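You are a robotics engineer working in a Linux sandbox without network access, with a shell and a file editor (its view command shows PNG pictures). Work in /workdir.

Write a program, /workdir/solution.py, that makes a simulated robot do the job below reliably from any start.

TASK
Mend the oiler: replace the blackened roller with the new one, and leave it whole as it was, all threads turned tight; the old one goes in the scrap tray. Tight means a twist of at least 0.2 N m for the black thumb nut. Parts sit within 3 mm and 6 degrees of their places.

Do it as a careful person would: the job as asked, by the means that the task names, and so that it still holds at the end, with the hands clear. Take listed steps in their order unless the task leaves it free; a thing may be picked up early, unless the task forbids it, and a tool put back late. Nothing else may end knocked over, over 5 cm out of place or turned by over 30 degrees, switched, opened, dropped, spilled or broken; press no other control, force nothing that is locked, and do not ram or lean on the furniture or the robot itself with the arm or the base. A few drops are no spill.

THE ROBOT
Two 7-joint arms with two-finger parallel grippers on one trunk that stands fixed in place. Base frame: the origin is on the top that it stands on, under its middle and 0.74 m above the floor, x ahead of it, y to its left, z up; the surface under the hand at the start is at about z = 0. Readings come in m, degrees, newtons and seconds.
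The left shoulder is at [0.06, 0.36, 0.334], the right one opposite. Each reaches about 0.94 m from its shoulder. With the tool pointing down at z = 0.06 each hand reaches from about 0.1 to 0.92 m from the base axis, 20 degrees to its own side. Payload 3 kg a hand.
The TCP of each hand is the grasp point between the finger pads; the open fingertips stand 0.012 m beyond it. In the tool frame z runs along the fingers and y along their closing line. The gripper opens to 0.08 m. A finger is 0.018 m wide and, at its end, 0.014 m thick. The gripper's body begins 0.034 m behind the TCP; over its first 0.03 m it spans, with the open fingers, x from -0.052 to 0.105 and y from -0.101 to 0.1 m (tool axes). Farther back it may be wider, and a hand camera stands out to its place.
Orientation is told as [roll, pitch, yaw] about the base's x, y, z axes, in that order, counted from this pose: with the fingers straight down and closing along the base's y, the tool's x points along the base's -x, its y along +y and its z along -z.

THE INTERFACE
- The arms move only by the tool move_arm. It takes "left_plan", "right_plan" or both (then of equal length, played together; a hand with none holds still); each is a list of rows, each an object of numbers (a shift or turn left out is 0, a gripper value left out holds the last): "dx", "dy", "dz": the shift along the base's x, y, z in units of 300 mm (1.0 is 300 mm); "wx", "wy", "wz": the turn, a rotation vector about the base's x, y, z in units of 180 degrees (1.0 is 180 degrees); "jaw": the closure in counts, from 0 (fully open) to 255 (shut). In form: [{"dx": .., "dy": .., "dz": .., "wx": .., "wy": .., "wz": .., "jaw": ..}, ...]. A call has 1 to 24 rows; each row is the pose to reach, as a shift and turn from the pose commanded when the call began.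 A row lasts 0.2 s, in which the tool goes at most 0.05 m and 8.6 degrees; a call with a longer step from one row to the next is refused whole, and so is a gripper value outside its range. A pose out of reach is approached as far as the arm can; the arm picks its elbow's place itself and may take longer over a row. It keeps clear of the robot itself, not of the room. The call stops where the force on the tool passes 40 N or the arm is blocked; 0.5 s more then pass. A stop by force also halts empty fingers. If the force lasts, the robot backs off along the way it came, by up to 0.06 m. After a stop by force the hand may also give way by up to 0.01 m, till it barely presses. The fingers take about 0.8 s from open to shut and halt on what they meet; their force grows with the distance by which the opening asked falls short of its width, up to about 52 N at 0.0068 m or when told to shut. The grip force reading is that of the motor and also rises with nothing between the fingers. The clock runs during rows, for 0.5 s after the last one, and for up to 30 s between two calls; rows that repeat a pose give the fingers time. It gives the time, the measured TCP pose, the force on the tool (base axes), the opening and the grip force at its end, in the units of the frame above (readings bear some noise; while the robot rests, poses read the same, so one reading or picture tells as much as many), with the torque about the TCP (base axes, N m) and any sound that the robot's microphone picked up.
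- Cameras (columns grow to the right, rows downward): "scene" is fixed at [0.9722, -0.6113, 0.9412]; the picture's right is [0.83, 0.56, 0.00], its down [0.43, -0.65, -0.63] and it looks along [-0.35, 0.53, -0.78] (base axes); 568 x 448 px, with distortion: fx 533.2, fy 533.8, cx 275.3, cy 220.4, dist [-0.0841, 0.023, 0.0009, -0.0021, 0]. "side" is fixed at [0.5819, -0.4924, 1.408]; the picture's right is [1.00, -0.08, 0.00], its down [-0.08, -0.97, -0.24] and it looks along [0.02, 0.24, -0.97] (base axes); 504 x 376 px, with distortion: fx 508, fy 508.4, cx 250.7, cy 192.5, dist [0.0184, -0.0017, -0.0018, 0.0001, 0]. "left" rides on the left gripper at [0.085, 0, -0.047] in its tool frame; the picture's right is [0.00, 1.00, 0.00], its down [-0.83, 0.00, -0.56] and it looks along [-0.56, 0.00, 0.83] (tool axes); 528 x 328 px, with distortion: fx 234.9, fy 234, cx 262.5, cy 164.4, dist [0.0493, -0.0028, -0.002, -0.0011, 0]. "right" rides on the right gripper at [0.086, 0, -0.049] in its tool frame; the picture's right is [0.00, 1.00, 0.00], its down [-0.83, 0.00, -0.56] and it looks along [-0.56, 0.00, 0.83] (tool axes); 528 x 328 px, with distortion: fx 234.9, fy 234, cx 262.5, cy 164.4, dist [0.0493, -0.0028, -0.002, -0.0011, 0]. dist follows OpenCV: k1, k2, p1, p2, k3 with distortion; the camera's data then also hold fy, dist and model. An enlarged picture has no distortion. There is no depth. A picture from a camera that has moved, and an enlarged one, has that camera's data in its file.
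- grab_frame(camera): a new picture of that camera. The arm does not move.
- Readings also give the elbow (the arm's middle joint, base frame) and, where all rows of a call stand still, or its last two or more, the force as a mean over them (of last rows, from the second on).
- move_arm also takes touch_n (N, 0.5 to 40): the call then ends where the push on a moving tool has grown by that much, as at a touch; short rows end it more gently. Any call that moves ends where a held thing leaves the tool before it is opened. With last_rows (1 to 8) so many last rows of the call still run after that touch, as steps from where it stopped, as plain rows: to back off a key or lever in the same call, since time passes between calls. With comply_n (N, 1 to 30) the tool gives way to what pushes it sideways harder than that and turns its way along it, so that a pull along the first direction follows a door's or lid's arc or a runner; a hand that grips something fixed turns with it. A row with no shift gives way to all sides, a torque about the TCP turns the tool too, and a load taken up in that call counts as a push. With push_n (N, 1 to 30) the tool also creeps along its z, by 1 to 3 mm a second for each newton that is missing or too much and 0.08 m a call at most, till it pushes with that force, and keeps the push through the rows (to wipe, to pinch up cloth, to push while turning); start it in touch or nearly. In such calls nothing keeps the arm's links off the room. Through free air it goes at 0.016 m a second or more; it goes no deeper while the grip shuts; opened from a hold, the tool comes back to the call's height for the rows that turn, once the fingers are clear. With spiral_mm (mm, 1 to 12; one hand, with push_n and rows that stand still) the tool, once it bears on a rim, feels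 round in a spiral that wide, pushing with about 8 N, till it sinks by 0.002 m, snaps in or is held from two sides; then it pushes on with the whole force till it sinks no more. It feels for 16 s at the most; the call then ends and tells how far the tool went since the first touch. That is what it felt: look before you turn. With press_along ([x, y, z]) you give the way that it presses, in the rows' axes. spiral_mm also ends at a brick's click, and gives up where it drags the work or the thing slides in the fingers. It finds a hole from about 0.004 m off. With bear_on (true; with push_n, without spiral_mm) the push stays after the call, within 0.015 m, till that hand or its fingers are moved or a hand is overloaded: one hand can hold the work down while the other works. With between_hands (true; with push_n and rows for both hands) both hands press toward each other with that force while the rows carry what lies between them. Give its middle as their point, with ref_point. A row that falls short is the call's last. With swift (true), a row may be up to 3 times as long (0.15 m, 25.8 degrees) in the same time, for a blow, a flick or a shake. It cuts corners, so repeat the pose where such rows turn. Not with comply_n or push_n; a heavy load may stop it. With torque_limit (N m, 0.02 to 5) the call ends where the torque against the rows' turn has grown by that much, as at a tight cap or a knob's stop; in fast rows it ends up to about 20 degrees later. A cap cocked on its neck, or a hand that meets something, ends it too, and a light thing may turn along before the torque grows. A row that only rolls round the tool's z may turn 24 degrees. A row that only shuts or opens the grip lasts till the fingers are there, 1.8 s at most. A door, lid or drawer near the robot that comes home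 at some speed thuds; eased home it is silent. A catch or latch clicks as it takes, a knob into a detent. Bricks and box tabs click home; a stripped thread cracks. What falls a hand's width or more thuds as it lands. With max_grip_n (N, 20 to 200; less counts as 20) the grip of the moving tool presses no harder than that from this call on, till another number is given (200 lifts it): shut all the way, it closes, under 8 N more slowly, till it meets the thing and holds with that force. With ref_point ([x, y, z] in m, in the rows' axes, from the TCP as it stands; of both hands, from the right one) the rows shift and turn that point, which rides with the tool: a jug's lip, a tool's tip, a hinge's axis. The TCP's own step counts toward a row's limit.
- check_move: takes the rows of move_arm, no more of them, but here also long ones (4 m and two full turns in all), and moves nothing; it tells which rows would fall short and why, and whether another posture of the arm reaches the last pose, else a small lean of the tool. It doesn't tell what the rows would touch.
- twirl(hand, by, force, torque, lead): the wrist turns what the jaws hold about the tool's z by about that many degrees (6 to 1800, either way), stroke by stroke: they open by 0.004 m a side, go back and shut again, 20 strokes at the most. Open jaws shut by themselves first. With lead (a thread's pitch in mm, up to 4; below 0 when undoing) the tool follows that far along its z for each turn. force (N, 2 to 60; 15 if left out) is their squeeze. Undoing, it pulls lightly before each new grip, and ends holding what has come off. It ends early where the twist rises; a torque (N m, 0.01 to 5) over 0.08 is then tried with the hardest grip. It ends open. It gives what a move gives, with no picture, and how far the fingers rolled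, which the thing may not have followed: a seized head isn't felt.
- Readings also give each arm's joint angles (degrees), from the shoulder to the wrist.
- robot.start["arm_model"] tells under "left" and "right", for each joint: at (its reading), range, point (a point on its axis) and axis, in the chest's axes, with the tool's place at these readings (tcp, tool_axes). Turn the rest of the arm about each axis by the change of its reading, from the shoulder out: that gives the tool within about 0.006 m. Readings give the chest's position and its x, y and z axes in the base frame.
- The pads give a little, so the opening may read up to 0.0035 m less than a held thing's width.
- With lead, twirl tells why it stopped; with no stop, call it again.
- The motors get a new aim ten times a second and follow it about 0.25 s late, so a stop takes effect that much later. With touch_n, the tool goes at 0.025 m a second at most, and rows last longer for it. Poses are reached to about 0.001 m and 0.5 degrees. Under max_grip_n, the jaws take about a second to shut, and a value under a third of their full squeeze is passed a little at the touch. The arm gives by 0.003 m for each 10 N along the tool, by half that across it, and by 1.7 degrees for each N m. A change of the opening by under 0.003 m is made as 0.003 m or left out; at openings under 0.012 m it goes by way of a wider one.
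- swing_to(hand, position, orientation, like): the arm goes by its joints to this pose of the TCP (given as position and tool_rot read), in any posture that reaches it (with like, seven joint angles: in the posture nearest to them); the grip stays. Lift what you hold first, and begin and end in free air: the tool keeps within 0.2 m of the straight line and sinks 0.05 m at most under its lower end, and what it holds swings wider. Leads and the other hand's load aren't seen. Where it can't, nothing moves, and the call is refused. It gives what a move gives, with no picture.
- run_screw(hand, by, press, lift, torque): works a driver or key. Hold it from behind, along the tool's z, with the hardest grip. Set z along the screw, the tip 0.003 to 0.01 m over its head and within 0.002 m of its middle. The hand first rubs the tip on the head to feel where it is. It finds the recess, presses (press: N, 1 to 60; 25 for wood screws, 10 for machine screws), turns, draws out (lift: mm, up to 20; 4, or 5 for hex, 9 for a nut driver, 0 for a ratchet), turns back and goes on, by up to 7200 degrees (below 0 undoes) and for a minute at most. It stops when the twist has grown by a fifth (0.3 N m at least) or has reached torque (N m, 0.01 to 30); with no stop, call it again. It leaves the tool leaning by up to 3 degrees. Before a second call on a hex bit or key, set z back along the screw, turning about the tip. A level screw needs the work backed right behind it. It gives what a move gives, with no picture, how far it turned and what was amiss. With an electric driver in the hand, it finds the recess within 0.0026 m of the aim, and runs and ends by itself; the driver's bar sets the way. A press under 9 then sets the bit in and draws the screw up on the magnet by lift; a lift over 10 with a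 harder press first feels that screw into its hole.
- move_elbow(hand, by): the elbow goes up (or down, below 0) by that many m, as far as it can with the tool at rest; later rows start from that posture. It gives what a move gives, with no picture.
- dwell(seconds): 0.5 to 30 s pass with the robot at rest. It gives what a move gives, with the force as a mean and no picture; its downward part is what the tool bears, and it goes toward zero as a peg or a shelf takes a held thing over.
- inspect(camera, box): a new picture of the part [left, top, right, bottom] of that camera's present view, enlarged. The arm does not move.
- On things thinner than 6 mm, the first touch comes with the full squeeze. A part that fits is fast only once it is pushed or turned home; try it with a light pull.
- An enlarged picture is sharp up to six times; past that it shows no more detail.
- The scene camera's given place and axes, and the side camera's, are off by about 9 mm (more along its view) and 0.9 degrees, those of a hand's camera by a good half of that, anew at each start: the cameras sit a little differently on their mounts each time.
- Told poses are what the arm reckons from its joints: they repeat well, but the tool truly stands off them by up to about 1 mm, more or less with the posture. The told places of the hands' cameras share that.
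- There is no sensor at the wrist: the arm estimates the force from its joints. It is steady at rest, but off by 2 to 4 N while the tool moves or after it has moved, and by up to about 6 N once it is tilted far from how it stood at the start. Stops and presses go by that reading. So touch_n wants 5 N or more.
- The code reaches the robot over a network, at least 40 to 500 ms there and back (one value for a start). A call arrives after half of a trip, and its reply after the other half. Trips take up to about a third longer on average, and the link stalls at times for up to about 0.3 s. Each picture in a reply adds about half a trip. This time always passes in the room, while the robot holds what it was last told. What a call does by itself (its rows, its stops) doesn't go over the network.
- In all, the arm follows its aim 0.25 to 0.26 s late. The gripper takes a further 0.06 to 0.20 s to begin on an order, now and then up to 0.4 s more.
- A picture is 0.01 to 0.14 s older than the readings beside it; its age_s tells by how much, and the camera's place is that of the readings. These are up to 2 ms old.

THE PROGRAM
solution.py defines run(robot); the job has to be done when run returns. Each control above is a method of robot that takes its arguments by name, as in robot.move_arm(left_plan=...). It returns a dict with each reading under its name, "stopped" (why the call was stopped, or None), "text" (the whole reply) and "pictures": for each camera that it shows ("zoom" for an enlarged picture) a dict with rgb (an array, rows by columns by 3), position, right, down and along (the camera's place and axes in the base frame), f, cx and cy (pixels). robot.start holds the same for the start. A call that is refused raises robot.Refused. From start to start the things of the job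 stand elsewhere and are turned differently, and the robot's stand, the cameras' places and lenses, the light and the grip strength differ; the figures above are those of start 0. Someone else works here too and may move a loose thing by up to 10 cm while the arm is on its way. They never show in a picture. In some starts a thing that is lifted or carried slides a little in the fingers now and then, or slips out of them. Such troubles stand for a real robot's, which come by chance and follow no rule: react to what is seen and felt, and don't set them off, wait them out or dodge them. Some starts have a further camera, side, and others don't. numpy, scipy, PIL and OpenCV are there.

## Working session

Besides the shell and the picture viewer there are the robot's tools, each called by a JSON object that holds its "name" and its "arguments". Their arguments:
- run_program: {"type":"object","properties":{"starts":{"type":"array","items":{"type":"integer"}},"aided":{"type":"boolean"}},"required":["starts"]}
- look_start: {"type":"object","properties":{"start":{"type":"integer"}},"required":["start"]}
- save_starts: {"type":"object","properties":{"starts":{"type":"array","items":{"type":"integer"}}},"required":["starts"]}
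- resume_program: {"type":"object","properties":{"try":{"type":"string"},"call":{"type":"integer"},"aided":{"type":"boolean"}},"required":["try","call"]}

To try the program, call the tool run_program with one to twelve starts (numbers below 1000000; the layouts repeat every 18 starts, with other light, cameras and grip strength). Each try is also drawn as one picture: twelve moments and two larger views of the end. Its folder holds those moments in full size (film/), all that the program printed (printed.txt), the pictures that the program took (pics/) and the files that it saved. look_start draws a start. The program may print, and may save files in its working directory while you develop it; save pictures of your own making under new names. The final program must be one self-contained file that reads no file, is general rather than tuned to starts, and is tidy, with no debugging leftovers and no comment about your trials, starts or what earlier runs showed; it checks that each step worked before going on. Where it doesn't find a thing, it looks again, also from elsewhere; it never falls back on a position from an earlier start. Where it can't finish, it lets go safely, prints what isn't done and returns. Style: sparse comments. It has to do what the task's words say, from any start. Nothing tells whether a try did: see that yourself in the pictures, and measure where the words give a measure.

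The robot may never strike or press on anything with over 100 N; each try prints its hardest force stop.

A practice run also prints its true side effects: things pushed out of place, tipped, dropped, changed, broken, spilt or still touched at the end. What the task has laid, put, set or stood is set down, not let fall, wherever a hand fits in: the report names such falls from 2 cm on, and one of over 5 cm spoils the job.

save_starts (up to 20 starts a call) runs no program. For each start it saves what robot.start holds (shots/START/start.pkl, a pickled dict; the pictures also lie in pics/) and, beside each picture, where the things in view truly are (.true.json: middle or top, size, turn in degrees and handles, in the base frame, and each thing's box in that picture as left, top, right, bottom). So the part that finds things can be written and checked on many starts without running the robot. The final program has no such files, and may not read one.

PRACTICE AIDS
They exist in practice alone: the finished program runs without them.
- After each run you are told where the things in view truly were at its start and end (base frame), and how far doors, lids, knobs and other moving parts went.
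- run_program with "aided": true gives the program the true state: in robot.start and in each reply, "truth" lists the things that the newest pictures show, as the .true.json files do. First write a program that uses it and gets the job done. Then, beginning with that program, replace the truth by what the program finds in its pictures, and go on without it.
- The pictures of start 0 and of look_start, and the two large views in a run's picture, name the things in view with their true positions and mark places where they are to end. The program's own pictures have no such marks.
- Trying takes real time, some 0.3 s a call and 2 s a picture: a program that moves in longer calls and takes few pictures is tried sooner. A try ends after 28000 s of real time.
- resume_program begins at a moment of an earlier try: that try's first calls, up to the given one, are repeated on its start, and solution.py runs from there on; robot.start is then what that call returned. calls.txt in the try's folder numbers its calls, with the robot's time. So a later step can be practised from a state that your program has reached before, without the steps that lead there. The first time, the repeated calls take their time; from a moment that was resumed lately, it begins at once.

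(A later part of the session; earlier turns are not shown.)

```bash
cd /workdir; ls runs/021_start80 | head -50; grep -n "" runs/021_start80/log.txt | sed -n '1,400p' | cut -c1-200 | tail -n 220
```

```text
calls.txt
film
film.png
log.txt
pics
printed.txt
rec.pkl
solution.py
state0.pkl
state1.pkl
state2.pkl
state3.pkl
state4.pkl
state5.pkl
state6.pkl
state7.pkl
state8.pkl
stateF.pkl
stateL100.pkl
stateL152.pkl
stateL219.pkl
stateL266.pkl
stateL313.pkl
stateL333.pkl
stateL359.pkl
stateL446.pkl
stateL508.pkl
stateL567.pkl
stateL628.pkl
181:146 367.5 throw_out>pick>take>travel>go [0.5517, -0.2165, 0.1653] [-0.2, -0.3, -0.8] F [0.2, -0.5, -1.4] Tz -0.01 op 0.029 40.0 J [-98, -22, 115, 134, 30, 41, -4] 
182:147 369.2 throw_out>pick>take>go [0.5516, -0.2161, 0.0543] [0.1, 0.2, -0.8] F [0.0, -0.7, -1.2] Tz -0.13 op 0.029 39.9 J [-115, -36, 136, 130, 49, 33, -17] 
183:DROPPED blackened roller [14.5, -71.2, 35.9, 0.1, 0.3, -0.9]
184:148 370.4 throw_out>pick>take>grip [0.5517, -0.2162, 0.0545] [0.1, 0.2, -0.8] F [0.3, -0.9, -0.5] Tz -0.16 op 0.042 0.2 J [-115, -36, 136, 130, 49, 33, -17] 
185:149 371.8 throw_out>pick>take [0.5516, -0.2161, 0.0544] [0.1, 0.2, -0.8] F [0.1, -0.8, -0.5] Tz -0.16 op 0.042 0.1 J [-115, -36, 136, 130, 49, 33, -17] 
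186:150 374.0 throw_out>pick>take>rise>go [0.5516, -0.2165, 0.1653] [0.1, 0.3, -0.8] F [-0.8, 1.2, -1.6] Tz -0.05 op 0.042 0.0 J [-99, -22, 116, 133, 30, 41, -4] 
187:151 375.3 throw_out>pick>take>grip [0.5516, -0.2165, 0.1652] [0.1, 0.3, -0.8] F [-0.8, 1.2, -1.6] Tz -0.06 op 0.0 30.9 J [-99, -22, 116, 133, 30, 41, -4] 
188:PRINT Trying again: injected
189:152 376.7 recover>grip [0.5516, -0.2164, 0.1652] [0.1, 0.3, -0.8] F [-0.8, 1.2, -1.6] Tz -0.06 op 0.0418 0.3 J [-99, -22, 116, 133, 30, 41, -4] 
190:LOCATE blackened roller call 152
191:153 378.3 locate>examine>circle>travel>rise>go [0.552, -0.2163, 0.2099] [0.1, 0.3, -0.8] F [-1.0, -0.1, -2.0] Tz -0.18 op 0.0418 0.0 J [-89, -16, 105, 132, 22, 46, 1] 
192:154 381.1 locate>examine>circle>travel>go [0.5634, -0.217, 0.2097] [0.2, 0.0, -74.0] F [0.1, 0.8, -0.8] Tz -0.02 op 0.0418 0.0 J [-86, -32, 99, 129, 41, 53, 62] 
193:155 LOOK locate>examine>circle>look
194:156 384.6 locate>examine>circle>travel>go [0.5634, -0.2159, 0.2107] [0.0, -0.1, 16.2] F [0.5, -2.0, -0.4] Tz -0.24 op 0.0418 0.1 J [-96, -16, 111, 131, 20, 46, -15] 
195:157 LOOK locate>examine>circle>look
196:158 388.3 locate>examine>circle>travel>go [0.5645, -0.2169, 0.2102] [-0.1, 0.1, 105.8] F [-0.6, -0.2, -0.9] Tz -0.07 op 0.0418 0.0 J [-109, -10, 125, 131, 12, 44, -98] 
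197:159 LOOK locate>examine>circle>look
198:160 391.9 locate>examine>circle>travel>go [0.5634, -0.2169, 0.2099] [-0.1, -0.2, -163.9] F [-0.1, -0.7, -0.9] Tz -0.1 op 0.0418 0.0 J [-120, -8, 136, 131, 8, 44, -186] 
199:161 LOOK locate>examine>circle>look
200:   IDENT blackened roller 0.82 [557.3, -288.9, -0.2, -3.3, -0.4, 172.1] tilt 3 err [0.8, -0.1, -0.2] 0.1 true [0.558, -0.29, 0.015] 63
201:   GRASP blackened roller [32.0, -0.0, 18.0, 0.0, 0.0, 180.0] hand [588.9, -294.1, 18.0, 0.0, 0.0, 172.1]
202:162 400.7 throw_out>pick>take>approach>travel>go [0.5892, -0.294, 0.165] [0.0, -0.2, 171.9] F [0.7, -1.9, -0.9] Tz 0.06 op 0.0418 0.0 J [-125, -18, 132, 130, 21, 40, -179] 
203:163 LOOK throw_out>pick>take>approach>look
204:   FIT confirm blackened roller 0.9 delta [-0.3, 0.3, 0.0, 0.0, 0.0, -0.1] err [-1.2, 0.5, 0.0] 0.1 true [0.558, -0.29, 0.015] 63
205:   GRASP blackened roller [32.0, -0.0, 18.0, 0.0, 0.0, 180.0] hand [588.6, -293.8, 18.0, 0.0, 0.0, 172.1]
206:164 403.0 throw_out>pick>take>hover>travel>go [0.5884, -0.2933, 0.1646] [0.0, -0.2, 172.0] F [0.4, -2.1, -0.9] Tz 0.05 op 0.0418 0.1 J [-125, -18, 132, 130, 21, 40, -179] 
207:165 403.9 throw_out>pick>take>hover>grip [0.5884, -0.2933, 0.1646] [0.0, -0.2, 171.9] F [0.4, -2.1, -0.9] Tz 0.06 op 0.0418 0.0 J [-125, -18, 132, 130, 21, 40, -179] 
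208:166 405.7 throw_out>pick>take>hover>go [0.5883, -0.2944, 0.0578] [0.0, 0.4, 172.0] F [0.2, -0.6, -0.1] Tz -0.15 op 0.0418 0.1 J [-136, -32, 146, 128, 37, 29, -190] 
209:167 LOOK throw_out>pick>take>look
210:   FIT confirm blackened roller 0.86 delta [-0.0, -0.1, 0.0, 0.0, 0.0, 0.1] err [-1.2, 0.3, -0.0] 0.1 true [0.558, -0.29, 0.015] 63
211:168 407.6 throw_out>pick>take>descend>settle>go [0.5891, -0.2931, 0.0588] [0.0, -0.1, 172.1] F [-0.6, -2.2, -1.4] Tz -0.13 op 0.0418 0.1 J [-136, -32, 146, 128, 36, 30, -190] 
212:169 408.7 throw_out>pick>take>descend>settle>go [0.5884, -0.2941, 0.0573] [0.0, -0.1, 172.0] F [1.7, -2.7, -0.1] Tz -0.08 op 0.0418 0.0 J [-136, -32, 146, 128, 37, 30, -190] 
213:170 411.9 throw_out>pick>take>descend>lower [0.5879, -0.2943, 0.0188] [0.1, -0.1, 172.0] F [0.4, -1.0, 0.6] Tz 0.01 op 0.0418 0.2 J [-140, -37, 152, 126, 40, 26, -193] 
214:171 413.6 throw_out>pick>take>grip [0.5879, -0.2942, 0.0188] [0.1, -0.1, 172.1] F [1.4, 0.5, 0.3] Tz 0.03 op 0.029 39.9 J [-140, -37, 152, 126, 40, 26, -193] 
215:172 416.1 throw_out>pick>take>lift>rise>go [0.5876, -0.2947, 0.1643] [0.0, -0.1, 172.1] F [0.3, -0.3, -1.1] Tz -0.05 op 0.029 39.7 J [-125, -18, 132, 130, 21, 40, -180] 
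216:173 417.7 throw_out>scrap>travel>rise>go [0.5877, -0.2941, 0.2197] [0.0, -0.1, 172.1] F [0.1, -1.1, -3.5] Tz -0.07 op 0.029 39.8 J [-121, -10, 128, 129, 11, 46, -172] 
217:174 420.6 throw_out>scrap>travel>go [0.6687, -0.0706, 0.2195] [0.1, 0.1, 99.2] F [-0.4, -1.0, -0.6] Tz -0.03 op 0.029 40.3 J [-115, -39, 131, 94, 33, 62, -93] 
218:175 LOOK throw_out>scrap>look
219:   FIND scrap tray [([814.4, -28.2, -0.3], 0.74)] err [-0.6, 1.8, -0.3] 0.1 true [0.815, -0.03, 0.015] 0
220:176 424.9 throw_out>scrap>travel>go [0.773, -0.0287, 0.1658] [0.3, 0.0, -0.2] F [-0.1, -0.8, -2.3] Tz -0.06 op 0.029 40.0 J [-131, -69, 126, 52, 51, 78, 9] 
221:177 LOOK throw_out>scrap>check_hold>look
222:   HOLD blackened roller [-0.9, 0.4, 0.6, -0.0, 1.0, -0.6] err [-0.4, -0.3, 0.0] 0.2 true [0.803, -0.029, 0.162] 63
223:178 427.0 throw_out>scrap>set_down>go [0.7739, -0.0293, 0.0666] [-0.3, -1.0, 0.4] F [0.7, 0.6, 0.1] Tz -0.24 op 0.029 39.9 J [-131, -77, 128, 51, 54, 70, 8] 
224:179 430.6 throw_out>scrap>set_down>lower [0.7737, -0.0286, 0.0231] [-0.3, -0.8, 0.5] F [-0.6, -0.1, 3.4] Tz 0.08 op 0.029 39.7 J [-133, -82, 129, 47, 55, 68, 9] 
225:180 432.2 throw_out>scrap>set_down>let_go>grip [0.7735, -0.0287, 0.023] [-0.3, -0.9, 0.5] F [0.5, 0.7, -0.4] Tz 0.07 op 0.039 0.1 J [-133, -82, 129, 48, 55, 68, 9] 
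226:181 434.8 throw_out>scrap>set_down>let_go>rise>go [0.7736, -0.0283, 0.1633] [-0.2, -1.1, 0.5] F [0.4, 0.1, -0.2] Tz -0.11 op 0.039 0.1 J [-129, -70, 124, 53, 53, 77, 8] 
227:182 LOOK throw_out>scrap>look
228:   FIT scrap blackened roller 0.83 delta [-0.2, -0.3, -2.2, 0.0, 0.0, -0.2] err [-0.4, -1.0, -1.5] -0.3 true [0.804, -0.029, 0.019] 60
229:STEP 6 new roller put_in call 182
230:   GRASP new roller [-40.0, 0.0, 18.0, 0.0, 25.0, 180.0] hand [619.3, -219.1, 18.0, 0.0, 25.0, -11.5]
231:183 438.4 put_in>pick>take>approach>travel>go [0.6444, -0.2243, 0.1651] [0.2, 24.8, -11.2] F [-0.3, -1.6, 0.5] Tz -0.14 op 0.039 0.1 J [-125, -53, 119, 90, 48, 92, -5] 
232:184 LOOK put_in>pick>take>approach>look
233:   FIT confirm new roller 0.88 delta [-0.6, -0.9, 0.0, 0.0, 0.0, 0.1] err [0.2, -0.5, -0.0] -0.4 true [0.581, -0.211, 0.015] 0
234:   GRASP new roller [-40.0, 0.0, 31.3, 0.0, -35.0, -0.0] hand [620.1, -218.3, 31.3, 0.0, -35.0, 168.6]
235:185 444.6 put_in>pick>take>hover>travel>go [0.6435, -0.2239, 0.1646] [-0.2, -16.1, 112.8] F [-0.8, -1.6, -0.4] Tz -0.1 op 0.039 0.1 J [-130, -31, 136, 111, 44, 59, -132] 
236:186 447.4 put_in>pick>take>hover>travel>go [0.643, -0.2237, 0.1647] [-0.1, -34.9, 168.3] F [-0.3, -2.8, 0.1] Tz -0.23 op 0.039 0.1 J [-139, -50, 135, 81, 38, 99, -178] 
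237:187 448.4 put_in>pick>take>hover>grip [0.643, -0.2237, 0.1646] [-0.1, -34.9, 168.3] F [-0.3, -2.8, 0.1] Tz -0.22 op 0.042 0.0 J [-139, -50, 135, 81, 38, 99, -178] 
238:188 450.0 put_in>pick>take>hover>go [0.6422, -0.2226, 0.0634] [0.0, -35.0, 168.8] F [-1.4, -1.9, 1.2] Tz -0.31 op 0.042 0.0 J [-141, -60, 138, 80, 43, 92, -181] 
239:189 LOOK put_in>pick>take>look
240:   FIT confirm new roller 0.83 delta [2.0, 0.1, 0.0, 0.0, 0.0, 0.2] err [2.2, -0.5, -0.0] -0.2 true [0.581, -0.211, 0.015] 0
241:190 451.8 put_in>pick>take>descend>settle>go [0.641, -0.222, 0.0647] [0.0, -35.0, 168.8] F [-0.1, -2.5, -1.1] Tz -0.32 op 0.042 0.0 J [-140, -59, 138, 80, 43, 92, -181] 
242:191 455.0 put_in>pick>take>descend>lower [0.6185, -0.2176, 0.0306] [0.0, -35.0, 168.8] F [-0.1, -1.6, 0.6] Tz -0.22 op 0.042 0.1 J [-138, -60, 138, 86, 44, 87, -182] 
243:192 456.9 put_in>pick>take>grip [0.6186, -0.2176, 0.0307] [0.0, -35.0, 168.8] F [0.3, -1.1, 0.4] Tz -0.22 op 0.0288 40.6 J [-138, -60, 138, 86, 44, 87, -182] 
244:193 459.2 put_in>pick>take>lift>rise>go [0.6176, -0.2177, 0.166] [0.0, -34.9, 168.8] F [0.0, -2.2, -2.4] Tz -0.16 op 0.0288 40.0 J [-134, -47, 133, 88, 38, 97, -180] 
245:194 466.1 put_in>park>travel>go [0.6038, -0.3064, 0.1645] [0.1, -35.1, 8.1] F [1.2, 0.1, -1.3] Tz -0.04 op 0.0288 39.8 J [-104, -29, 118, 134, 108, 17, -87] 
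246:195 468.7 put_in>park>travel>go [0.5942, -0.3404, 0.1648] [0.2, -34.8, -56.4] F [0.9, 1.2, -1.5] Tz 0.0 op 0.0288 40.4 J [-88, -64, 103, 136, 60, 31, 32] 
247:196 LOOK put_in>park>check_hold>look
248:   HOLD new roller [-1.7, -0.1, 1.6, -0.0, 2.4, -0.0] err [-0.5, 0.1, -0.4] -0.3 true [0.615, -0.372, 0.148] 1
249:197 470.9 put_in>park>set_down>go [0.5948, -0.3397, 0.0783] [0.2, -37.6, -56.2] F [1.6, -0.8, 0.0] Tz -0.15 op 0.0288 40.1 J [-95, -69, 117, 132, 68, 21, 33] 
250:198 472.1 put_in>park>set_down>lower [0.5956, -0.3384, 0.0741] [0.4, -37.5, -56.3] F [0.6, 0.5, -0.8] Tz -0.09 op 0.0288 40.0 J [-96, -69, 118, 132, 68, 20, 33] STOP stopped in row 3 (right hand):
251:199 473.2 put_in>park>set_down>lower [0.5964, -0.3379, 0.0738] [0.5, -37.5, -56.4] F [0.8, 1.0, -1.4] Tz -0.12 op 0.0288 39.8 J [-96, -69, 118, 131, 68, 20, 33] STOP stopped in row 2 (right hand):
252:PRINT Trying again: the new roller met something on its way down
253:200 475.2 recover>rise>go [0.5959, -0.338, 0.1645] [0.4, -37.5, -56.3] F [2.6, 1.5, -1.6] Tz -0.32 op 0.0288 40.2 J [-88, -65, 104, 136, 59, 28, 34] 
254:201 479.3 put_in>park>travel>go [0.7748, -0.3557, 0.1657] [0.3, -37.5, -11.5] F [1.1, 1.4, -1.6] Tz -0.08 op 0.0288 39.6 J [-133, -47, 135, 105, 77, 12, -39] 
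255:202 LOOK put_in>park>check_hold>look
256:   HOLD new roller [-0.0, 0.4, 0.0, 0.0, 0.1, 0.4] err [0.1, 0.4, -0.7] 0.0 true [0.812, -0.363, 0.151] 2
257:203 481.4 put_in>park>set_down>go [0.7739, -0.3544, 0.0781] [0.3, -37.5, -11.5] F [0.1, 1.1, -1.0] Tz -0.01 op 0.0288 39.7 J [-134, -60, 136, 98, 98, 13, -52] 
258:204 484.8 put_in>park>set_down>lower [0.7735, -0.3546, 0.0327] [0.3, -37.5, -11.5] F [0.1, 2.2, -0.5] Tz -0.04 op 0.0288 39.8 J [-134, -67, 135, 94, 106, 15, -56] 
259:205 486.0 put_in>park>set_down>let_go>grip [0.7735, -0.3546, 0.0329] [0.3, -37.5, -11.5] F [0.1, 2.2, 0.6] Tz -0.04 op 0.0387 0.1 J [-134, -67, 135, 94, 106, 15, -56] 
260:206 488.3 put_in>park>set_down>let_go>rise>go [0.7733, -0.3542, 0.1647] [0.3, -37.4, -11.5] F [0.7, 0.6, -0.5] Tz -0.06 op 0.0387 0.1 J [-126, -54, 126, 105, 86, 19, -42] 
261:   GRASP new roller [-12.0, 0.0, 18.0, 0.0, 0.0, 0.0] hand [799.1, -359.3, 18.0, 0.0, 0.0, -11.0]
262:207 490.7 put_in>pick>take>approach>travel>go [0.7997, -0.3595, 0.1652] [0.0, 0.2, -10.7] F [0.5, -0.3, 0.2] Tz -0.1 op 0.0387 0.0 J [-143, -63, 121, 73, 53, 73, -12] 
263:208 LOOK put_in>pick>take>approach>look
264:   FIT confirm new roller 0.87 delta [0.6, 0.4, 0.0, 0.0, 0.0, 0.0] err [0.4, 0.8, -0.0] 0.0 true [0.811, -0.362, 0.015] 0
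265:   GRASP new roller [-12.0, 0.0, 18.0, 0.0, 0.0, 0.0] hand [799.7, -359.0, 18.0, 0.0, 0.0, -11.0]
266:209 492.9 put_in>pick>take>hover>travel>go [0.7995, -0.3596, 0.1651] [0.1, 0.1, -11.1] F [-0.2, 0.4, -0.5] Tz -0.08 op 0.0387 0.0 J [-143, -63, 121, 73, 53, 72, -12] 
267:210 494.3 put_in>pick>take>hover>grip [0.7995, -0.3596, 0.165] [0.1, 0.1, -11.1] F [-0.2, 0.4, -0.5] Tz -0.08 op 0.0418 0.0 J [-143, -63, 121, 73, 53, 72, -12] 
268:211 496.1 put_in>pick>take>hover>go [0.7999, -0.3579, 0.0572] [0.1, 0.0, -11.1] F [0.1, -0.5, 0.6] Tz 0.0 op 0.0418 0.1 J [-145, -71, 126, 72, 58, 65, -13] 
269:212 LOOK put_in>pick>take>look
270:   FIT confirm new roller 0.82 delta [0.3, -0.4, 0.0, 0.0, 0.0, -0.1] err [0.6, 0.4, -0.0] -0.1 true [0.811, -0.362, 0.015] 0
271:213 497.9 put_in>pick>take>descend>settle>go [0.7999, -0.3601, 0.059] [0.1, 0.0, -11.1] F [1.5, -0.3, -0.9] Tz -0.02 op 0.0418 0.0 J [-146, -71, 126, 72, 58, 65, -13] 
272:214 499.0 put_in>pick>take>descend>settle>go [0.7995, -0.3597, 0.0577] [-0.2, -0.4, -11.1] F [0.4, -0.9, -0.6] Tz -0.05 op 0.0418 0.1 J [-145, -71, 125, 73, 59, 64, -13] 
273:215 502.2 put_in>pick>take>descend>lower [0.7997, -0.3591, 0.0179] [-0.2, -0.4, -11.1] F [-0.6, -1.6, -0.3] Tz 0.07 op 0.0418 0.0 J [-146, -75, 127, 70, 60, 62, -13] 
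274:216 503.6 put_in>pick>take>grip [0.7997, -0.3591, 0.0179] [-0.2, -0.4, -11.1] F [-0.7, -1.9, -0.3] Tz 0.04 op 0.029 40.0 J [-146, -75, 127, 70, 60, 62, -13] 
275:217 506.1 put_in>pick>take>lift>rise>go [0.7999, -0.359, 0.1651] [-0.2, -0.4, -11.1] F [1.0, -0.6, -0.3] Tz -0.06 op 0.029 39.7 J [-143, -63, 120, 74, 54, 72, -12] 
276:218 507.4 put_in>insert>travel>go [0.7326, -0.2766, 0.1649] [-0.5, -0.4, -7.9] F [0.6, 0.8, 0.0] Tz -0.06 op 0.0 31.0 J [-125, -54, 118, 94, 52, 65, -13] STOP stopped in row 4 (right hand): the he
277:PRINT Trying again: the part slipped out of the fingers
278:219 508.8 recover>grip [0.7324, -0.2761, 0.165] [-0.5, -0.1, -7.9] F [-0.5, -1.9, -0.6] Tz -0.08 op 0.0418 0.0 J [-125, -55, 118, 93, 52, 65, -13] 
279:LOCATE new roller call 219
280:220 510.4 locate>examine>circle>travel>rise>go [0.7323, -0.2766, 0.2101] [-0.4, -0.3, -7.9] F [0.6, 0.1, -1.9] Tz -0.2 op 0.0418 0.1 J [-124, -52, 115, 92, 49, 69, -12] 
281:221 513.3 locate>examine>circle>travel>go [0.7452, -0.2786, 0.2094] [-0.2, 0.0, -83.2] F [-0.8, -0.6, 0.2] Tz -0.06 op 0.0418 0.0 J [-123, -61, 108, 88, 59, 76, 61] 
282:222 LOOK locate>examine>circle>look
283:223 516.9 locate>examine>circle>travel>go [0.7454, -0.2781, 0.2107] [0.2, 0.0, 6.8] F [-0.2, -0.7, -0.2] Tz -0.07 op 0.0418 0.0 J [-127, -52, 118, 89, 48, 70, -25] 
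284:224 LOOK locate>examine>circle>look
285:225 520.6 locate>examine>circle>travel>go [0.7443, -0.2786, 0.2096] [0.1, -0.2, 96.9] F [-0.1, -0.7, -1.1] Tz 0.03 op 0.0418 0.1 J [-134, -44, 130, 90, 36, 64, -110] 
286:226 LOOK locate>examine>circle>look
287:227 524.2 locate>examine>circle>travel>go [0.7453, -0.2785, 0.2101] [-0.2, 0.0, -173.2] F [-0.8, -0.5, 0.2] Tz -0.04 op 0.0418 0.1 J [-140, -40, 138, 90, 30, 61, -197] 
288:228 LOOK locate>examine>circle>look
289:   IDENT new roller 0.84 [774.1, -312.2, 2.9, -2.1, -2.7, 171.1] tilt 3 err [0.4, -0.1, 0.8] 0.1 true [0.775, -0.313, 0.017] 8
290:   GRASP new roller [12.0, -0.0, 18.0, 0.0, 0.0, 180.0] hand [785.8, -314.6, 18.0, 0.0, 0.0, 171.1]
291:229 533.1 put_in>pick>take>approach>travel>go [0.7849, -0.3146, 0.1652] [-0.1, 0.2, 170.8] F [0.3, -0.5, -0.2] Tz -0.11 op 0.0418 0.2 J [-146, -50, 138, 80, 36, 63, -185] 
292:230 LOOK put_in>pick>take>approach>look
293:   FIT confirm new roller 0.79 delta [-3.1, 0.0, 0.0, 0.0, 0.0, -0.2] err [-4.1, 0.1, -2.0] -0.1 true [0.775, -0.313, 0.017] 8
294:   GRASP new roller [12.0, -0.0, 18.0, 0.0, 0.0, 180.0] hand [782.8, -314.2, 18.0, 0.0, 0.0, 170.9]
295:231 535.4 put_in>pick>take>hover>travel>go [0.7829, -0.314, 0.165] [0.3, 0.0, 170.8] F [0.5, -1.6, -0.4] Tz -0.12 op 0.0418 0.0 J [-146, -50, 138, 80, 35, 63, -185] 
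296:232 536.3 put_in>pick>take>hover>grip [0.7829, -0.314, 0.1649] [0.3, 0.0, 170.8] F [0.5, -1.6, -0.4] Tz -0.14 op 0.0418 0.0 J [-146, -50, 138, 80, 35, 63, -185] 
297:233 538.1 put_in>pick>take>hover>go [0.7832, -0.3143, 0.0577] [0.0, 0.1, 171.3] F [-0.2, 0.0, -0.1] Tz 0.11 op 0.0418 0.1 J [-146, -62, 139, 79, 44, 56, -189] 
298:234 LOOK put_in>pick>take>look
299:   FIT confirm new roller 0.57 delta [3.1, -0.4, 0.0, 0.0, 0.0, 0.7] err [-1.1, -0.3, -2.0] 0.5 true [0.775, -0.313, 0.017] 8
300:235 539.9 put_in>pick>take>descend>settle>go [0.7852, -0.3147, 0.0577] [-0.3, -0.3, 171.3] F [-0.7, -0.5, -0.6] Tz 0.09 op 0.0418 0.0 J [-147, -62, 139, 78, 44, 57, -189] 
301:236 541.1 put_in>pick>take>descend>settle>go [0.7859, -0.3153, 0.0588] [0.0, 0.1, 171.3] F [-0.6, 0.6, 0.0] Tz 0.04 op 0.0418 0.1 J [-147, -62, 139, 78, 44, 56, -189] 
302:237 544.3 put_in>pick>take>descend>lower [0.786, -0.3148, 0.0176] [0.0, 0.1, 171.3] F [0.3, -1.0, 1.6] Tz 0.0 op 0.0418 0.0 J [-147, -68, 138, 76, 49, 55, -190] 
303:238 545.9 put_in>pick>take>grip [0.7859, -0.3147, 0.0173] [0.0, 0.1, 171.8] F [0.2, -0.7, 1.6] Tz -0.02 op 0.0293 39.3 J [-147, -68, 138, 76, 49, 55, -191] 
304:239 548.5 put_in>pick>take>lift>rise>go [0.7854, -0.3151, 0.1656] [0.0, 0.2, 171.8] F [-0.3, -1.4, -2.2] Tz -0.23 op 0.0293 39.5 J [-142, -55, 130, 79, 44, 66, -189] 
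305:240 551.3 put_in>insert>travel>go [0.5621, -0.1449, 0.1646] [0.1, 0.1, -179.7] F [2.0, -1.0, -2.4] Tz 0.04 op 0.0293 39.7 J [-96, -28, 118, 126, 36, 45, -182] 
306:241 552.6 put_in>insert>go [0.5609, -0.1457, 0.1172] [0.1, 0.2, -179.8] F [-0.3, -1.5, -1.1] Tz -0.03 op 0.0293 39.3 J [-102, -33, 126, 126, 42, 41, -186] 
307:242 LOOK put_in>insert>check_hold>look
308:   HOLD new roller [-0.9, -0.3, 2.0, 0.0, -1.7, -0.3] err [-0.4, 0.7, 0.3] -0.4 true [0.55, -0.146, 0.117] 8
309:243 554.4 put_in>insert>settle>go [0.561, -0.1452, 0.1155] [0.1, 1.6, -179.7] F [0.5, -1.1, -0.8] Tz 0.03 op 0.0293 39.6 J [-101, -33, 126, 127, 43, 39, -186] 
310:244 555.6 put_in>insert>settle>go [0.5602, -0.1445, 0.1152] [-0.3, 2.0, -179.3] F [0.9, -0.5, -1.8] Tz 0.07 op 0.0293 38.5 J [-101, -33, 126, 127, 44, 38, -187] 
311:245 556.8 put_in>insert>settle>go [0.5612, -0.1454, 0.1149] [0.1, 1.7, -179.2] F [0.1, -0.8, -1.9] Tz 0.01 op 0.0293 39.6 J [-101, -33, 126, 127, 43, 39, -186] 
312:246 561.9 put_in>insert>lower [0.5611, -0.1454, 0.0312] [0.1, 2.2, -179.3] F [-1.4, -1.2, -0.1] Tz -0.07 op 0.0293 39.6 J [-110, -43, 138, 123, 55, 32, -194] STOP stopped in row 21 (right hand): t
313:247 563.0 put_in>insert>let_go>grip [0.5608, -0.1458, 0.0315] [0.1, 1.5, -179.3] F [0.0, -1.0, 0.1] Tz -0.08 op 0.0393 0.0 J [-110, -43, 138, 123, 54, 33, -193] 
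314:248 565.4 put_in>insert>let_go>rise>go [0.5606, -0.1458, 0.165] [0.1, 1.5, -179.3] F [-0.3, -0.9, -0.9] Tz -0.1 op 0.0393 0.1 J [-95, -28, 118, 127, 36, 43, -182] 
315:249 LOOK put_in>insert>seat_offset>look
316:   FIT seat_offset new roller 0.87 delta [0.8, -0.5, 3.0, 0.0, -2.3, -0.6] err [-0.5, 0.5, 3.0] -0.5 true [0.55, -0.146, 0.03] 4
317:STEP 7 yellow roller put_in call 249
318:   GRASP yellow roller [8.0, -0.0, 18.0, 0.0, 0.0, 180.0] hand [383.3, -295.1, 18.0, 0.0, 0.0, 45.1]
319:250 570.7 put_in>pick>take>approach>travel>go [0.3831, -0.295, 0.1651] [-0.1, 0.1, 45.2] F [0.3, -0.5, -0.3] Tz -0.1 op 0.0393 0.0 J [-51, -49, 74, 163, 62, 56, -76] 
320:251 LOOK put_in>pick>take>approach>look
321:   FIT confirm yellow roller 0.89 delta [-0.5, -0.5, 0.0, 0.0, 0.0, -0.1] err [-0.2, -0.2, -0.0] -0.0 true [0.389, -0.289, 0.015] 0
322:   GRASP yellow roller [8.0, -0.0, 18.0, 0.0, 0.0, 180.0] hand [383.3, -294.4, 18.0, 0.0, 0.0, 45.0]
323:252 572.9 put_in>pick>take>hover>travel>go [0.3839, -0.2944, 0.165] [-0.2, 0.1, 45.1] F [-0.5, -1.3, 0.0] Tz -0.1 op 0.0393 0.1 J [-51, -49, 74, 163, 62, 56, -76] 
324:253 574.4 put_in>pick>take>hover>grip [0.3839, -0.2945, 0.165] [-0.2, 0.0, 44.6] F [-0.8, -2.1, 0.1] Tz -0.07 op 0.0423 0.1 J [-51, -49, 75, 163, 62, 56, -76] 
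325:254 576.1 put_in>pick>take>hover>go [0.3827, -0.2939, 0.0572] [0.3, 0.1, 45.2] F [0.1, -1.3, 0.4] Tz -0.11 op 0.0423 0.1 J [-76, -42, 108, 159, 82, 40, -88] 
326:255 LOOK put_in>pick>take>look
327:   FIT confirm yellow roller 0.87 delta [0.2, 0.2, 0.0, 0.0, 0.0, 0.1] err [-0.0, -0.0, -0.0] 0.1 true [0.389, -0.289, 0.015] 0
328:256 578.0 put_in>pick>take>descend>settle>go [0.3835, -0.2947, 0.0586] [-0.2, 0.1, 45.2] F [0.0, -0.5, -0.9] Tz -0.16 op 0.0423 0.0 J [-75, -42, 107, 159, 82, 40, -88] 
329:257 581.1 put_in>pick>take>descend>lower [0.3838, -0.2946, 0.0177] [-0.2, 0.1, 45.2] F [-0.5, -1.5, 1.9] Tz 0.06 op 0.0423 0.1 J [-84, -46, 119, 156, 92, 39, -94] 
330:258 582.6 put_in>pick>take>grip [0.3837, -0.2946, 0.0177] [-0.2, 0.1, 45.2] F [-0.5, -1.8, 1.9] Tz 0.05 op 0.029 40.0 J [-84, -46, 119, 156, 92, 39, -94] 
331:259 585.2 put_in>pick>take>lift>rise>go [0.3831, -0.2948, 0.1648] [-0.1, 0.2, 45.2] F [-0.9, -0.7, -2.8] Tz 0.01 op 0.029 39.8 J [-50, -48, 74, 163, 61, 54, -76] 
332:260 587.2 put_in>pick>take>travel>go [0.5211, -0.2291, 0.1651] [-0.1, -0.2, 8.1] F [-0.7, -1.9, -1.7] Tz -0.13 op 0.029 39.5 J [-79, -49, 94, 136, 62, 59, -34] 
333:261 588.8 put_in>pick>take>go [0.5201, -0.2304, 0.0949] [-0.1, 0.1, 8.2] F [-1.1, -0.1, -0.1] Tz -0.05 op 0.029 40.1 J [-87, -52, 107, 136, 70, 53, -38] 
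334:DROPPED yellow roller [-21.5, -84.2, 77.2, -0.1, -0.0, -171.9]
335:262 590.0 put_in>pick>take>grip [0.52, -0.2302, 0.095] [-0.1, 0.1, 8.2] F [-1.1, -0.1, 0.9] Tz -0.05 op 0.042 0.0 J [-87, -52, 107, 136, 70, 53, -38] 
336:263 591.3 put_in>pick>take [0.52, -0.2302, 0.095] [-0.1, 0.1, 8.2] F [-1.1, -0.2, 1.0] Tz -0.05 op 0.042 0.1 J [-87, -52, 107, 136, 70, 53, -38] 
337:264 593.1 put_in>pick>take>rise>go [0.5197, -0.2299, 0.1654] [-0.1, 0.1, 8.2] F [-0.4, -0.1, -2.3] Tz -0.1 op 0.042 0.1 J [-79, -50, 94, 136, 62, 60, -34] 
338:265 594.5 put_in>pick>take>grip [0.5198, -0.2299, 0.1652] [-0.1, 0.1, 8.2] F [-0.5, -0.1, -2.3] Tz -0.09 op 0.0 30.9 J [-79, -50, 94, 136, 62, 60, -34] 
339:PRINT Trying again: injected
340:266 595.9 recover>grip [0.5198, -0.2299, 0.1652] [-0.1, 0.1, 8.2] F [-0.5, -0.1, -2.3] Tz -0.1 op 0.0418 0.1 J [-79, -50, 94, 136, 62, 60, -34] 
341:LOCATE yellow roller call 266
342:267 597.4 locate>examine>circle>travel>rise>go [0.5203, -0.2294, 0.2101] [0.0, 0.1, 8.2] F [-0.7, -1.0, -1.7] Tz -0.15 op 0.0418 0.1 J [-75, -48, 87, 136, 56, 64, -32] 
343:268 600.4 locate>examine>circle>travel>go [0.5272, -0.2291, 0.2103] [-0.2, -0.2, -74.5] F [-1.6, -0.8, -0.1] Tz -0.1 op 0.0418 0.1 J [-78, -62, 85, 133, 66, 75, 46] 
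344:269 LOOK locate>examine>circle>look
345:270 604.1 locate>examine>circle>travel>go [0.5277, -0.2285, 0.2099] [0.0, 0.4, 15.6] F [0.4, 1.0, -0.7] Tz -0.16 op 0.0418 0.0 J [-77, -48, 88, 134, 55, 63, -38] 
346:271 LOOK locate>examine>circle>look
347:272 607.7 locate>examine>circle>travel>go [0.5276, -0.229, 0.21] [0.1, 0.0, 105.7] F [-0.2, -1.0, 0.7] Tz -0.11 op 0.0418 0.1 J [-75, -28, 90, 136, 38, 50, -117] 
348:273 LOOK locate>examine>circle>look
349:274 611.3 locate>examine>circle>travel>go [0.5274, -0.2285, 0.2097] [0.0, -0.3, -164.3] F [-1.2, -1.7, 0.2] Tz 0.07 op 0.0418 0.1 J [-74, -6, 90, 138, 8, 42, -186] 
350:275 LOOK locate>examine>circle>look
351:   IDENT yellow roller 0.82 [526.4, -224.5, 0.7, 16.9, 0.8, 8.5] tilt 17 err [-0.7, 0.3, -0.1] 0.5 true [0.528, -0.229, 0.015] 0
352:   GRASP yellow roller [-20.0, 0.0, 18.0, 0.0, 0.0, 0.0] hand [546.8, -225.9, 18.0, 0.0, 0.0, -171.5]
353:276 620.3 put_in>pick>take>approach>travel>go [0.5473, -0.2261, 0.1652] [-0.3, 0.0, -171.3] F [-0.8, -1.7, -0.2] Tz -0.02 op 0.0418 0.1 J [-101, -18, 117, 135, 27, 40, -192] 
354:277 LOOK put_in>pick>take>approach>look
355:   FIT confirm yellow roller 0.86 delta [0.5, 0.2, 0.0, 0.0, 0.0, -0.3] err [1.4, -0.1, -0.0] 0.2 true [0.528, -0.229, 0.015] 0
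356:   GRASP yellow roller [-20.0, 0.0, 18.0, 0.0, 0.0, 0.0] hand [546.4, -226.3, 18.0, 0.0, 0.0, -171.8]
357:278 622.8 put_in>pick>take>hover>travel>go [0.5455, -0.226, 0.1651] [0.1, 0.3, -171.8] F [-1.1, 0.1, -0.7] Tz 0.03 op 0.0418 0.1 J [-100, -18, 116, 136, 26, 39, -191] 
358:279 623.7 put_in>pick>take>hover>grip [0.5455, -0.226, 0.1651] [0.1, 0.3, -171.8] F [-1.2, 0.1, -0.7] Tz 0.03 op 0.0418 0.1 J [-100, -18, 116, 136, 26, 39, -191] 
359:280 625.2 put_in>pick>take>hover>go [0.5467, -0.2261, 0.0972] [0.2, 0.0, -171.8] F [-0.6, -1.5, -0.5] Tz -0.11 op 0.0418 0.0 J [-111, -28, 130, 134, 40, 34, -200] 
360:281 LOOK put_in>pick>take>look
361:   FIT confirm yellow roller 0.87 delta [-0.3, 0.0, 0.0, 0.0, 0.0, 0.0] err [1.1, -0.1, -0.0] 0.2 true [0.528, -0.229, 0.015] 0
362:282 630.6 put_in>pick>take>descend>lower [0.5469, -0.2264, 0.0182] [0.2, 0.0, -171.8] F [-1.5, -2.1, 1.3] Tz -0.09 op 0.0418 0.1 J [-121, -38, 143, 130, 52, 28, -209] 
363:283 632.5 put_in>pick>take>grip [0.5469, -0.2263, 0.0184] [0.2, 0.0, -171.8] F [-1.7, -2.2, 2.1] Tz -0.1 op 0.029 39.8 J [-121, -38, 143, 130, 52, 28, -209] 
364:284 635.1 put_in>pick>take>lift>rise>go [0.5465, -0.2269, 0.165] [0.2, 0.0, -171.7] F [-0.8, -0.5, -2.0] Tz -0.03 op 0.029 39.8 J [-100, -18, 117, 135, 26, 39, -191] 
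365:285 640.1 put_in>insert>travel>go [0.5325, -0.155, 0.1647] [0.1, -0.1, 24.2] F [-1.1, -1.1, -1.8] Tz 0.01 op 0.029 39.3 J [-79, -47, 100, 130, 59, 58, -40] 
366:286 641.7 put_in>insert>travel>go [0.5294, -0.1447, 0.1657] [0.0, -0.1, 0.0] F [-0.7, -0.9, -2.1] Tz -0.03 op 0.029 39.7 J [-77, -51, 98, 129, 61, 61, -16] 
367:287 643.1 put_in>insert>go [0.5289, -0.1455, 0.1178] [0.3, -0.2, -0.4] F [-0.6, -0.4, -0.7] Tz -0.1 op 0.029 39.3 J [-81, -53, 105, 129, 67, 57, -18] 
368:288 LOOK put_in>insert>check_hold>look
369:   HOLD yellow roller [-1.0, 0.4, 0.9, 0.0, 0.3, -0.1] err [0.1, 0.7, 1.2] 0.5 true [0.548, -0.146, 0.114] 0
370:289 644.9 put_in>insert>settle>go [0.5295, -0.1448, 0.1176] [0.3, -0.2, 0.1] F [-0.1, -0.8, -1.4] Tz -0.13 op 0.029 39.8 J [-81, -53, 105, 129, 67, 57, -18] 
371:290 646.1 put_in>insert>settle>go [0.5303, -0.1456, 0.1177] [0.1, -0.4, 0.5] F [-0.2, -0.9, -2.5] Tz -0.12 op 0.029 39.9 J [-81, -54, 105, 129, 67, 57, -19] 
372:291 649.9 put_in>insert>lower [0.5308, -0.1448, 0.0635] [0.1, -0.3, 0.4] F [-0.7, -0.6, 1.6] Tz -0.11 op 0.029 39.8 J [-86, -57, 113, 127, 73, 53, -21] STOP stopped in row 15 (right hand): the for
373:292 651.1 put_in>insert>let_go>grip [0.5307, -0.1448, 0.0634] [0.1, -0.3, 0.4] F [-0.8, -1.1, 1.4] Tz -0.08 op 0.039 0.0 J [-86, -57, 113, 127, 73, 53, -21] 
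374:293 653.3 put_in>insert>let_go>rise>go [0.5306, -0.1458, 0.1652] [0.1, -0.3, 0.4] F [-0.6, 0.0, -0.9] Tz -0.13 op 0.039 0.0 J [-77, -50, 99, 129, 61, 60, -16] 
375:294 LOOK put_in>insert>seat_offset>look
376:   FIT seat_offset yellow roller 0.92 delta [-3.2, 0.4, 2.9, -0.0, -1.3, 0.5] err [-4.2, 0.4, 3.0] 0.5 true [0.55, -0.145, 0.06] 0
377:STEP 8 wick bar put_in call 294
378:   GRASP wick bar [20.0, -0.0, 14.0, 0.0, 0.0, 180.0] hand [699.1, -265.1, 14.0, 0.0, 0.0, -89.8]
379:295 657.4 put_in>pick>take>approach>travel>go [0.6986, -0.265, 0.1651] [0.0, 0.2, -89.9] F [-2.0, -0.7, -1.6] Tz -0.12 op 0.039 0.0 J [-113, -66, 103, 100, 68, 74, 62] 
380:296 LOOK put_in>pick>take>approach>look
381:   FIT confirm wick bar 0.9 delta [0.6, 3.5, 0.0, 0.0, 0.0, -1.5] err [0.5, -0.6, -0.5] 0.7 true [0.695, -0.285, 0.008] 0
382:   GRASP wick bar [8.0, -0.0, 14.0, 0.0, 0.0, 180.0] hand [695.8, -276.5, 14.0, 0.0, 0.0, -91.3]
383:297 659.6 put_in>pick>take>hover>travel>go [0.6963, -0.2766, 0.1653] [-0.2, -0.1, -91.0] F [0.4, -0.3, -0.6] Tz -0.09 op 0.039 0.1 J [-113, -66, 102, 101, 68, 75, 62] 
384:298 661.1 put_in>pick>take>hover>grip [0.6963, -0.2765, 0.1652] [-0.2, -0.1, -91.0] F [0.4, -0.3, -0.7] Tz -0.11 op 0.036 0.1 J [-113, -66, 102, 101, 68, 75, 62] 
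385:299 662.9 put_in>pick>take>hover>go [0.6958, -0.2762, 0.0533] [0.3, -0.1, -91.5] F [-0.4, -0.2, -0.7] Tz -0.12 op 0.036 0.0 J [-117, -73, 112, 100, 76, 66, 61] 
386:300 LOOK put_in>pick>take>look
387:   FIT confirm wick bar 0.77 delta [-0.3, 0.3, 0.0, 0.0, 0.0, -0.0] err [0.3, -0.4, -0.5] 0.7 true [0.695, -0.285, 0.008] 0
388:301 664.7 put_in>pick>take>descend>settle>go [0.6951, -0.2769, 0.0544] [0.0, 0.2, -91.5] F [-0.6, -1.1, -1.9] Tz -0.04 op 0.036 0.0 J [-117, -73, 112, 100, 76, 66, 61] 
389:302 665.8 put_in>pick>take>descend>settle>go [0.6964, -0.2767, 0.0535] [-0.4, -0.2, -91.0] F [-0.9, -2.2, -1.6] Tz -0.04 op 0.036 0.1 J [-117, -73, 112, 99, 75, 67, 61] 
390:303 667.0 put_in>pick>take>descend>settle>go [0.6953, -0.276, 0.0539] [0.3, -0.2, -91.5] F [-0.2, -1.8, -1.7] Tz -0.01 op 0.036 0.1 J [-117, -73, 112, 100, 76, 66, 61] 
391:304 670.2 put_in>pick>take>descend>lower [0.6955, -0.2766, 0.0147] [0.3, -0.2, -91.5] F [-1.3, -1.4, 0.9] Tz 0.15 op 0.036 0.0 J [-118, -76, 115, 98, 79, 64, 60] 
392:305 671.5 put_in>pick>take>grip [0.6955, -0.2766, 0.0148] [0.3, -0.2, -91.5] F [-1.1, -1.3, 0.9] Tz 0.15 op 0.0235 40.1 J [-118, -76, 115, 98, 79, 64, 60] 
393:306 674.1 put_in>pick>take>lift>rise>go [0.695, -0.2764, 0.1649] [0.3, -0.2, -91.5] F [-0.8, -0.1, -2.7] Tz -0.06 op 0.0232 40.5 J [-113, -66, 102, 102, 68, 74, 63] 
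394:307 678.5 put_in>pick>take>travel>go [0.5258, -0.2069, 0.1656] [-39.7, 0.1, 8.1] F [2.1, -1.2, -1.7] Tz -0.27 op 0.0232 40.4 J [-72, -68, 100, 129, 35, 58, -5] 
395:308 679.7 put_in>pick>take>go [0.525, -0.2071, 0.1342] [-39.7, -0.6, 8.6] F [2.2, -0.8, 0.1] Tz -0.09 op 0.0232 40.2 J [-74, -69, 104, 129, 37, 54, -4] 
396:DROPPED wick bar [-14.7, -70.3, 122.9, 40.0, 0.3, -171.4]
397:309 680.9 put_in>pick>take>grip [0.525, -0.2071, 0.134] [-39.8, -0.6, 8.5] F [2.2, -1.0, 0.6] Tz -0.07 op 0.0362 0.0 J [-74, -69, 104, 129, 37, 54, -4] 
398:310 682.2 put_in>pick>take [0.525, -0.2071, 0.1339] [-39.8, -0.6, 8.5] F [2.3, -1.0, 0.7] Tz -0.08 op 0.0362 0.0 J [-74, -69, 104, 129, 37, 54, -4] 
399:311 683.6 put_in>pick>take>rise>go [0.5248, -0.2072, 0.1658] [-39.7, -0.6, 8.6] F [2.1, -1.6, -1.8] Tz -0.19 op 0.0362 0.1 J [-72, -67, 100, 130, 35, 57, -5] 
400:312 685.0 put_in>pick>take>grip [0.5249, -0.2072, 0.1657] [-39.8, -0.6, 8.5] F [2.1, -1.6, -1.7] Tz -0.19 op 0.0 28.6 J [-72, -67, 100, 130, 35, 57, -5] 
```

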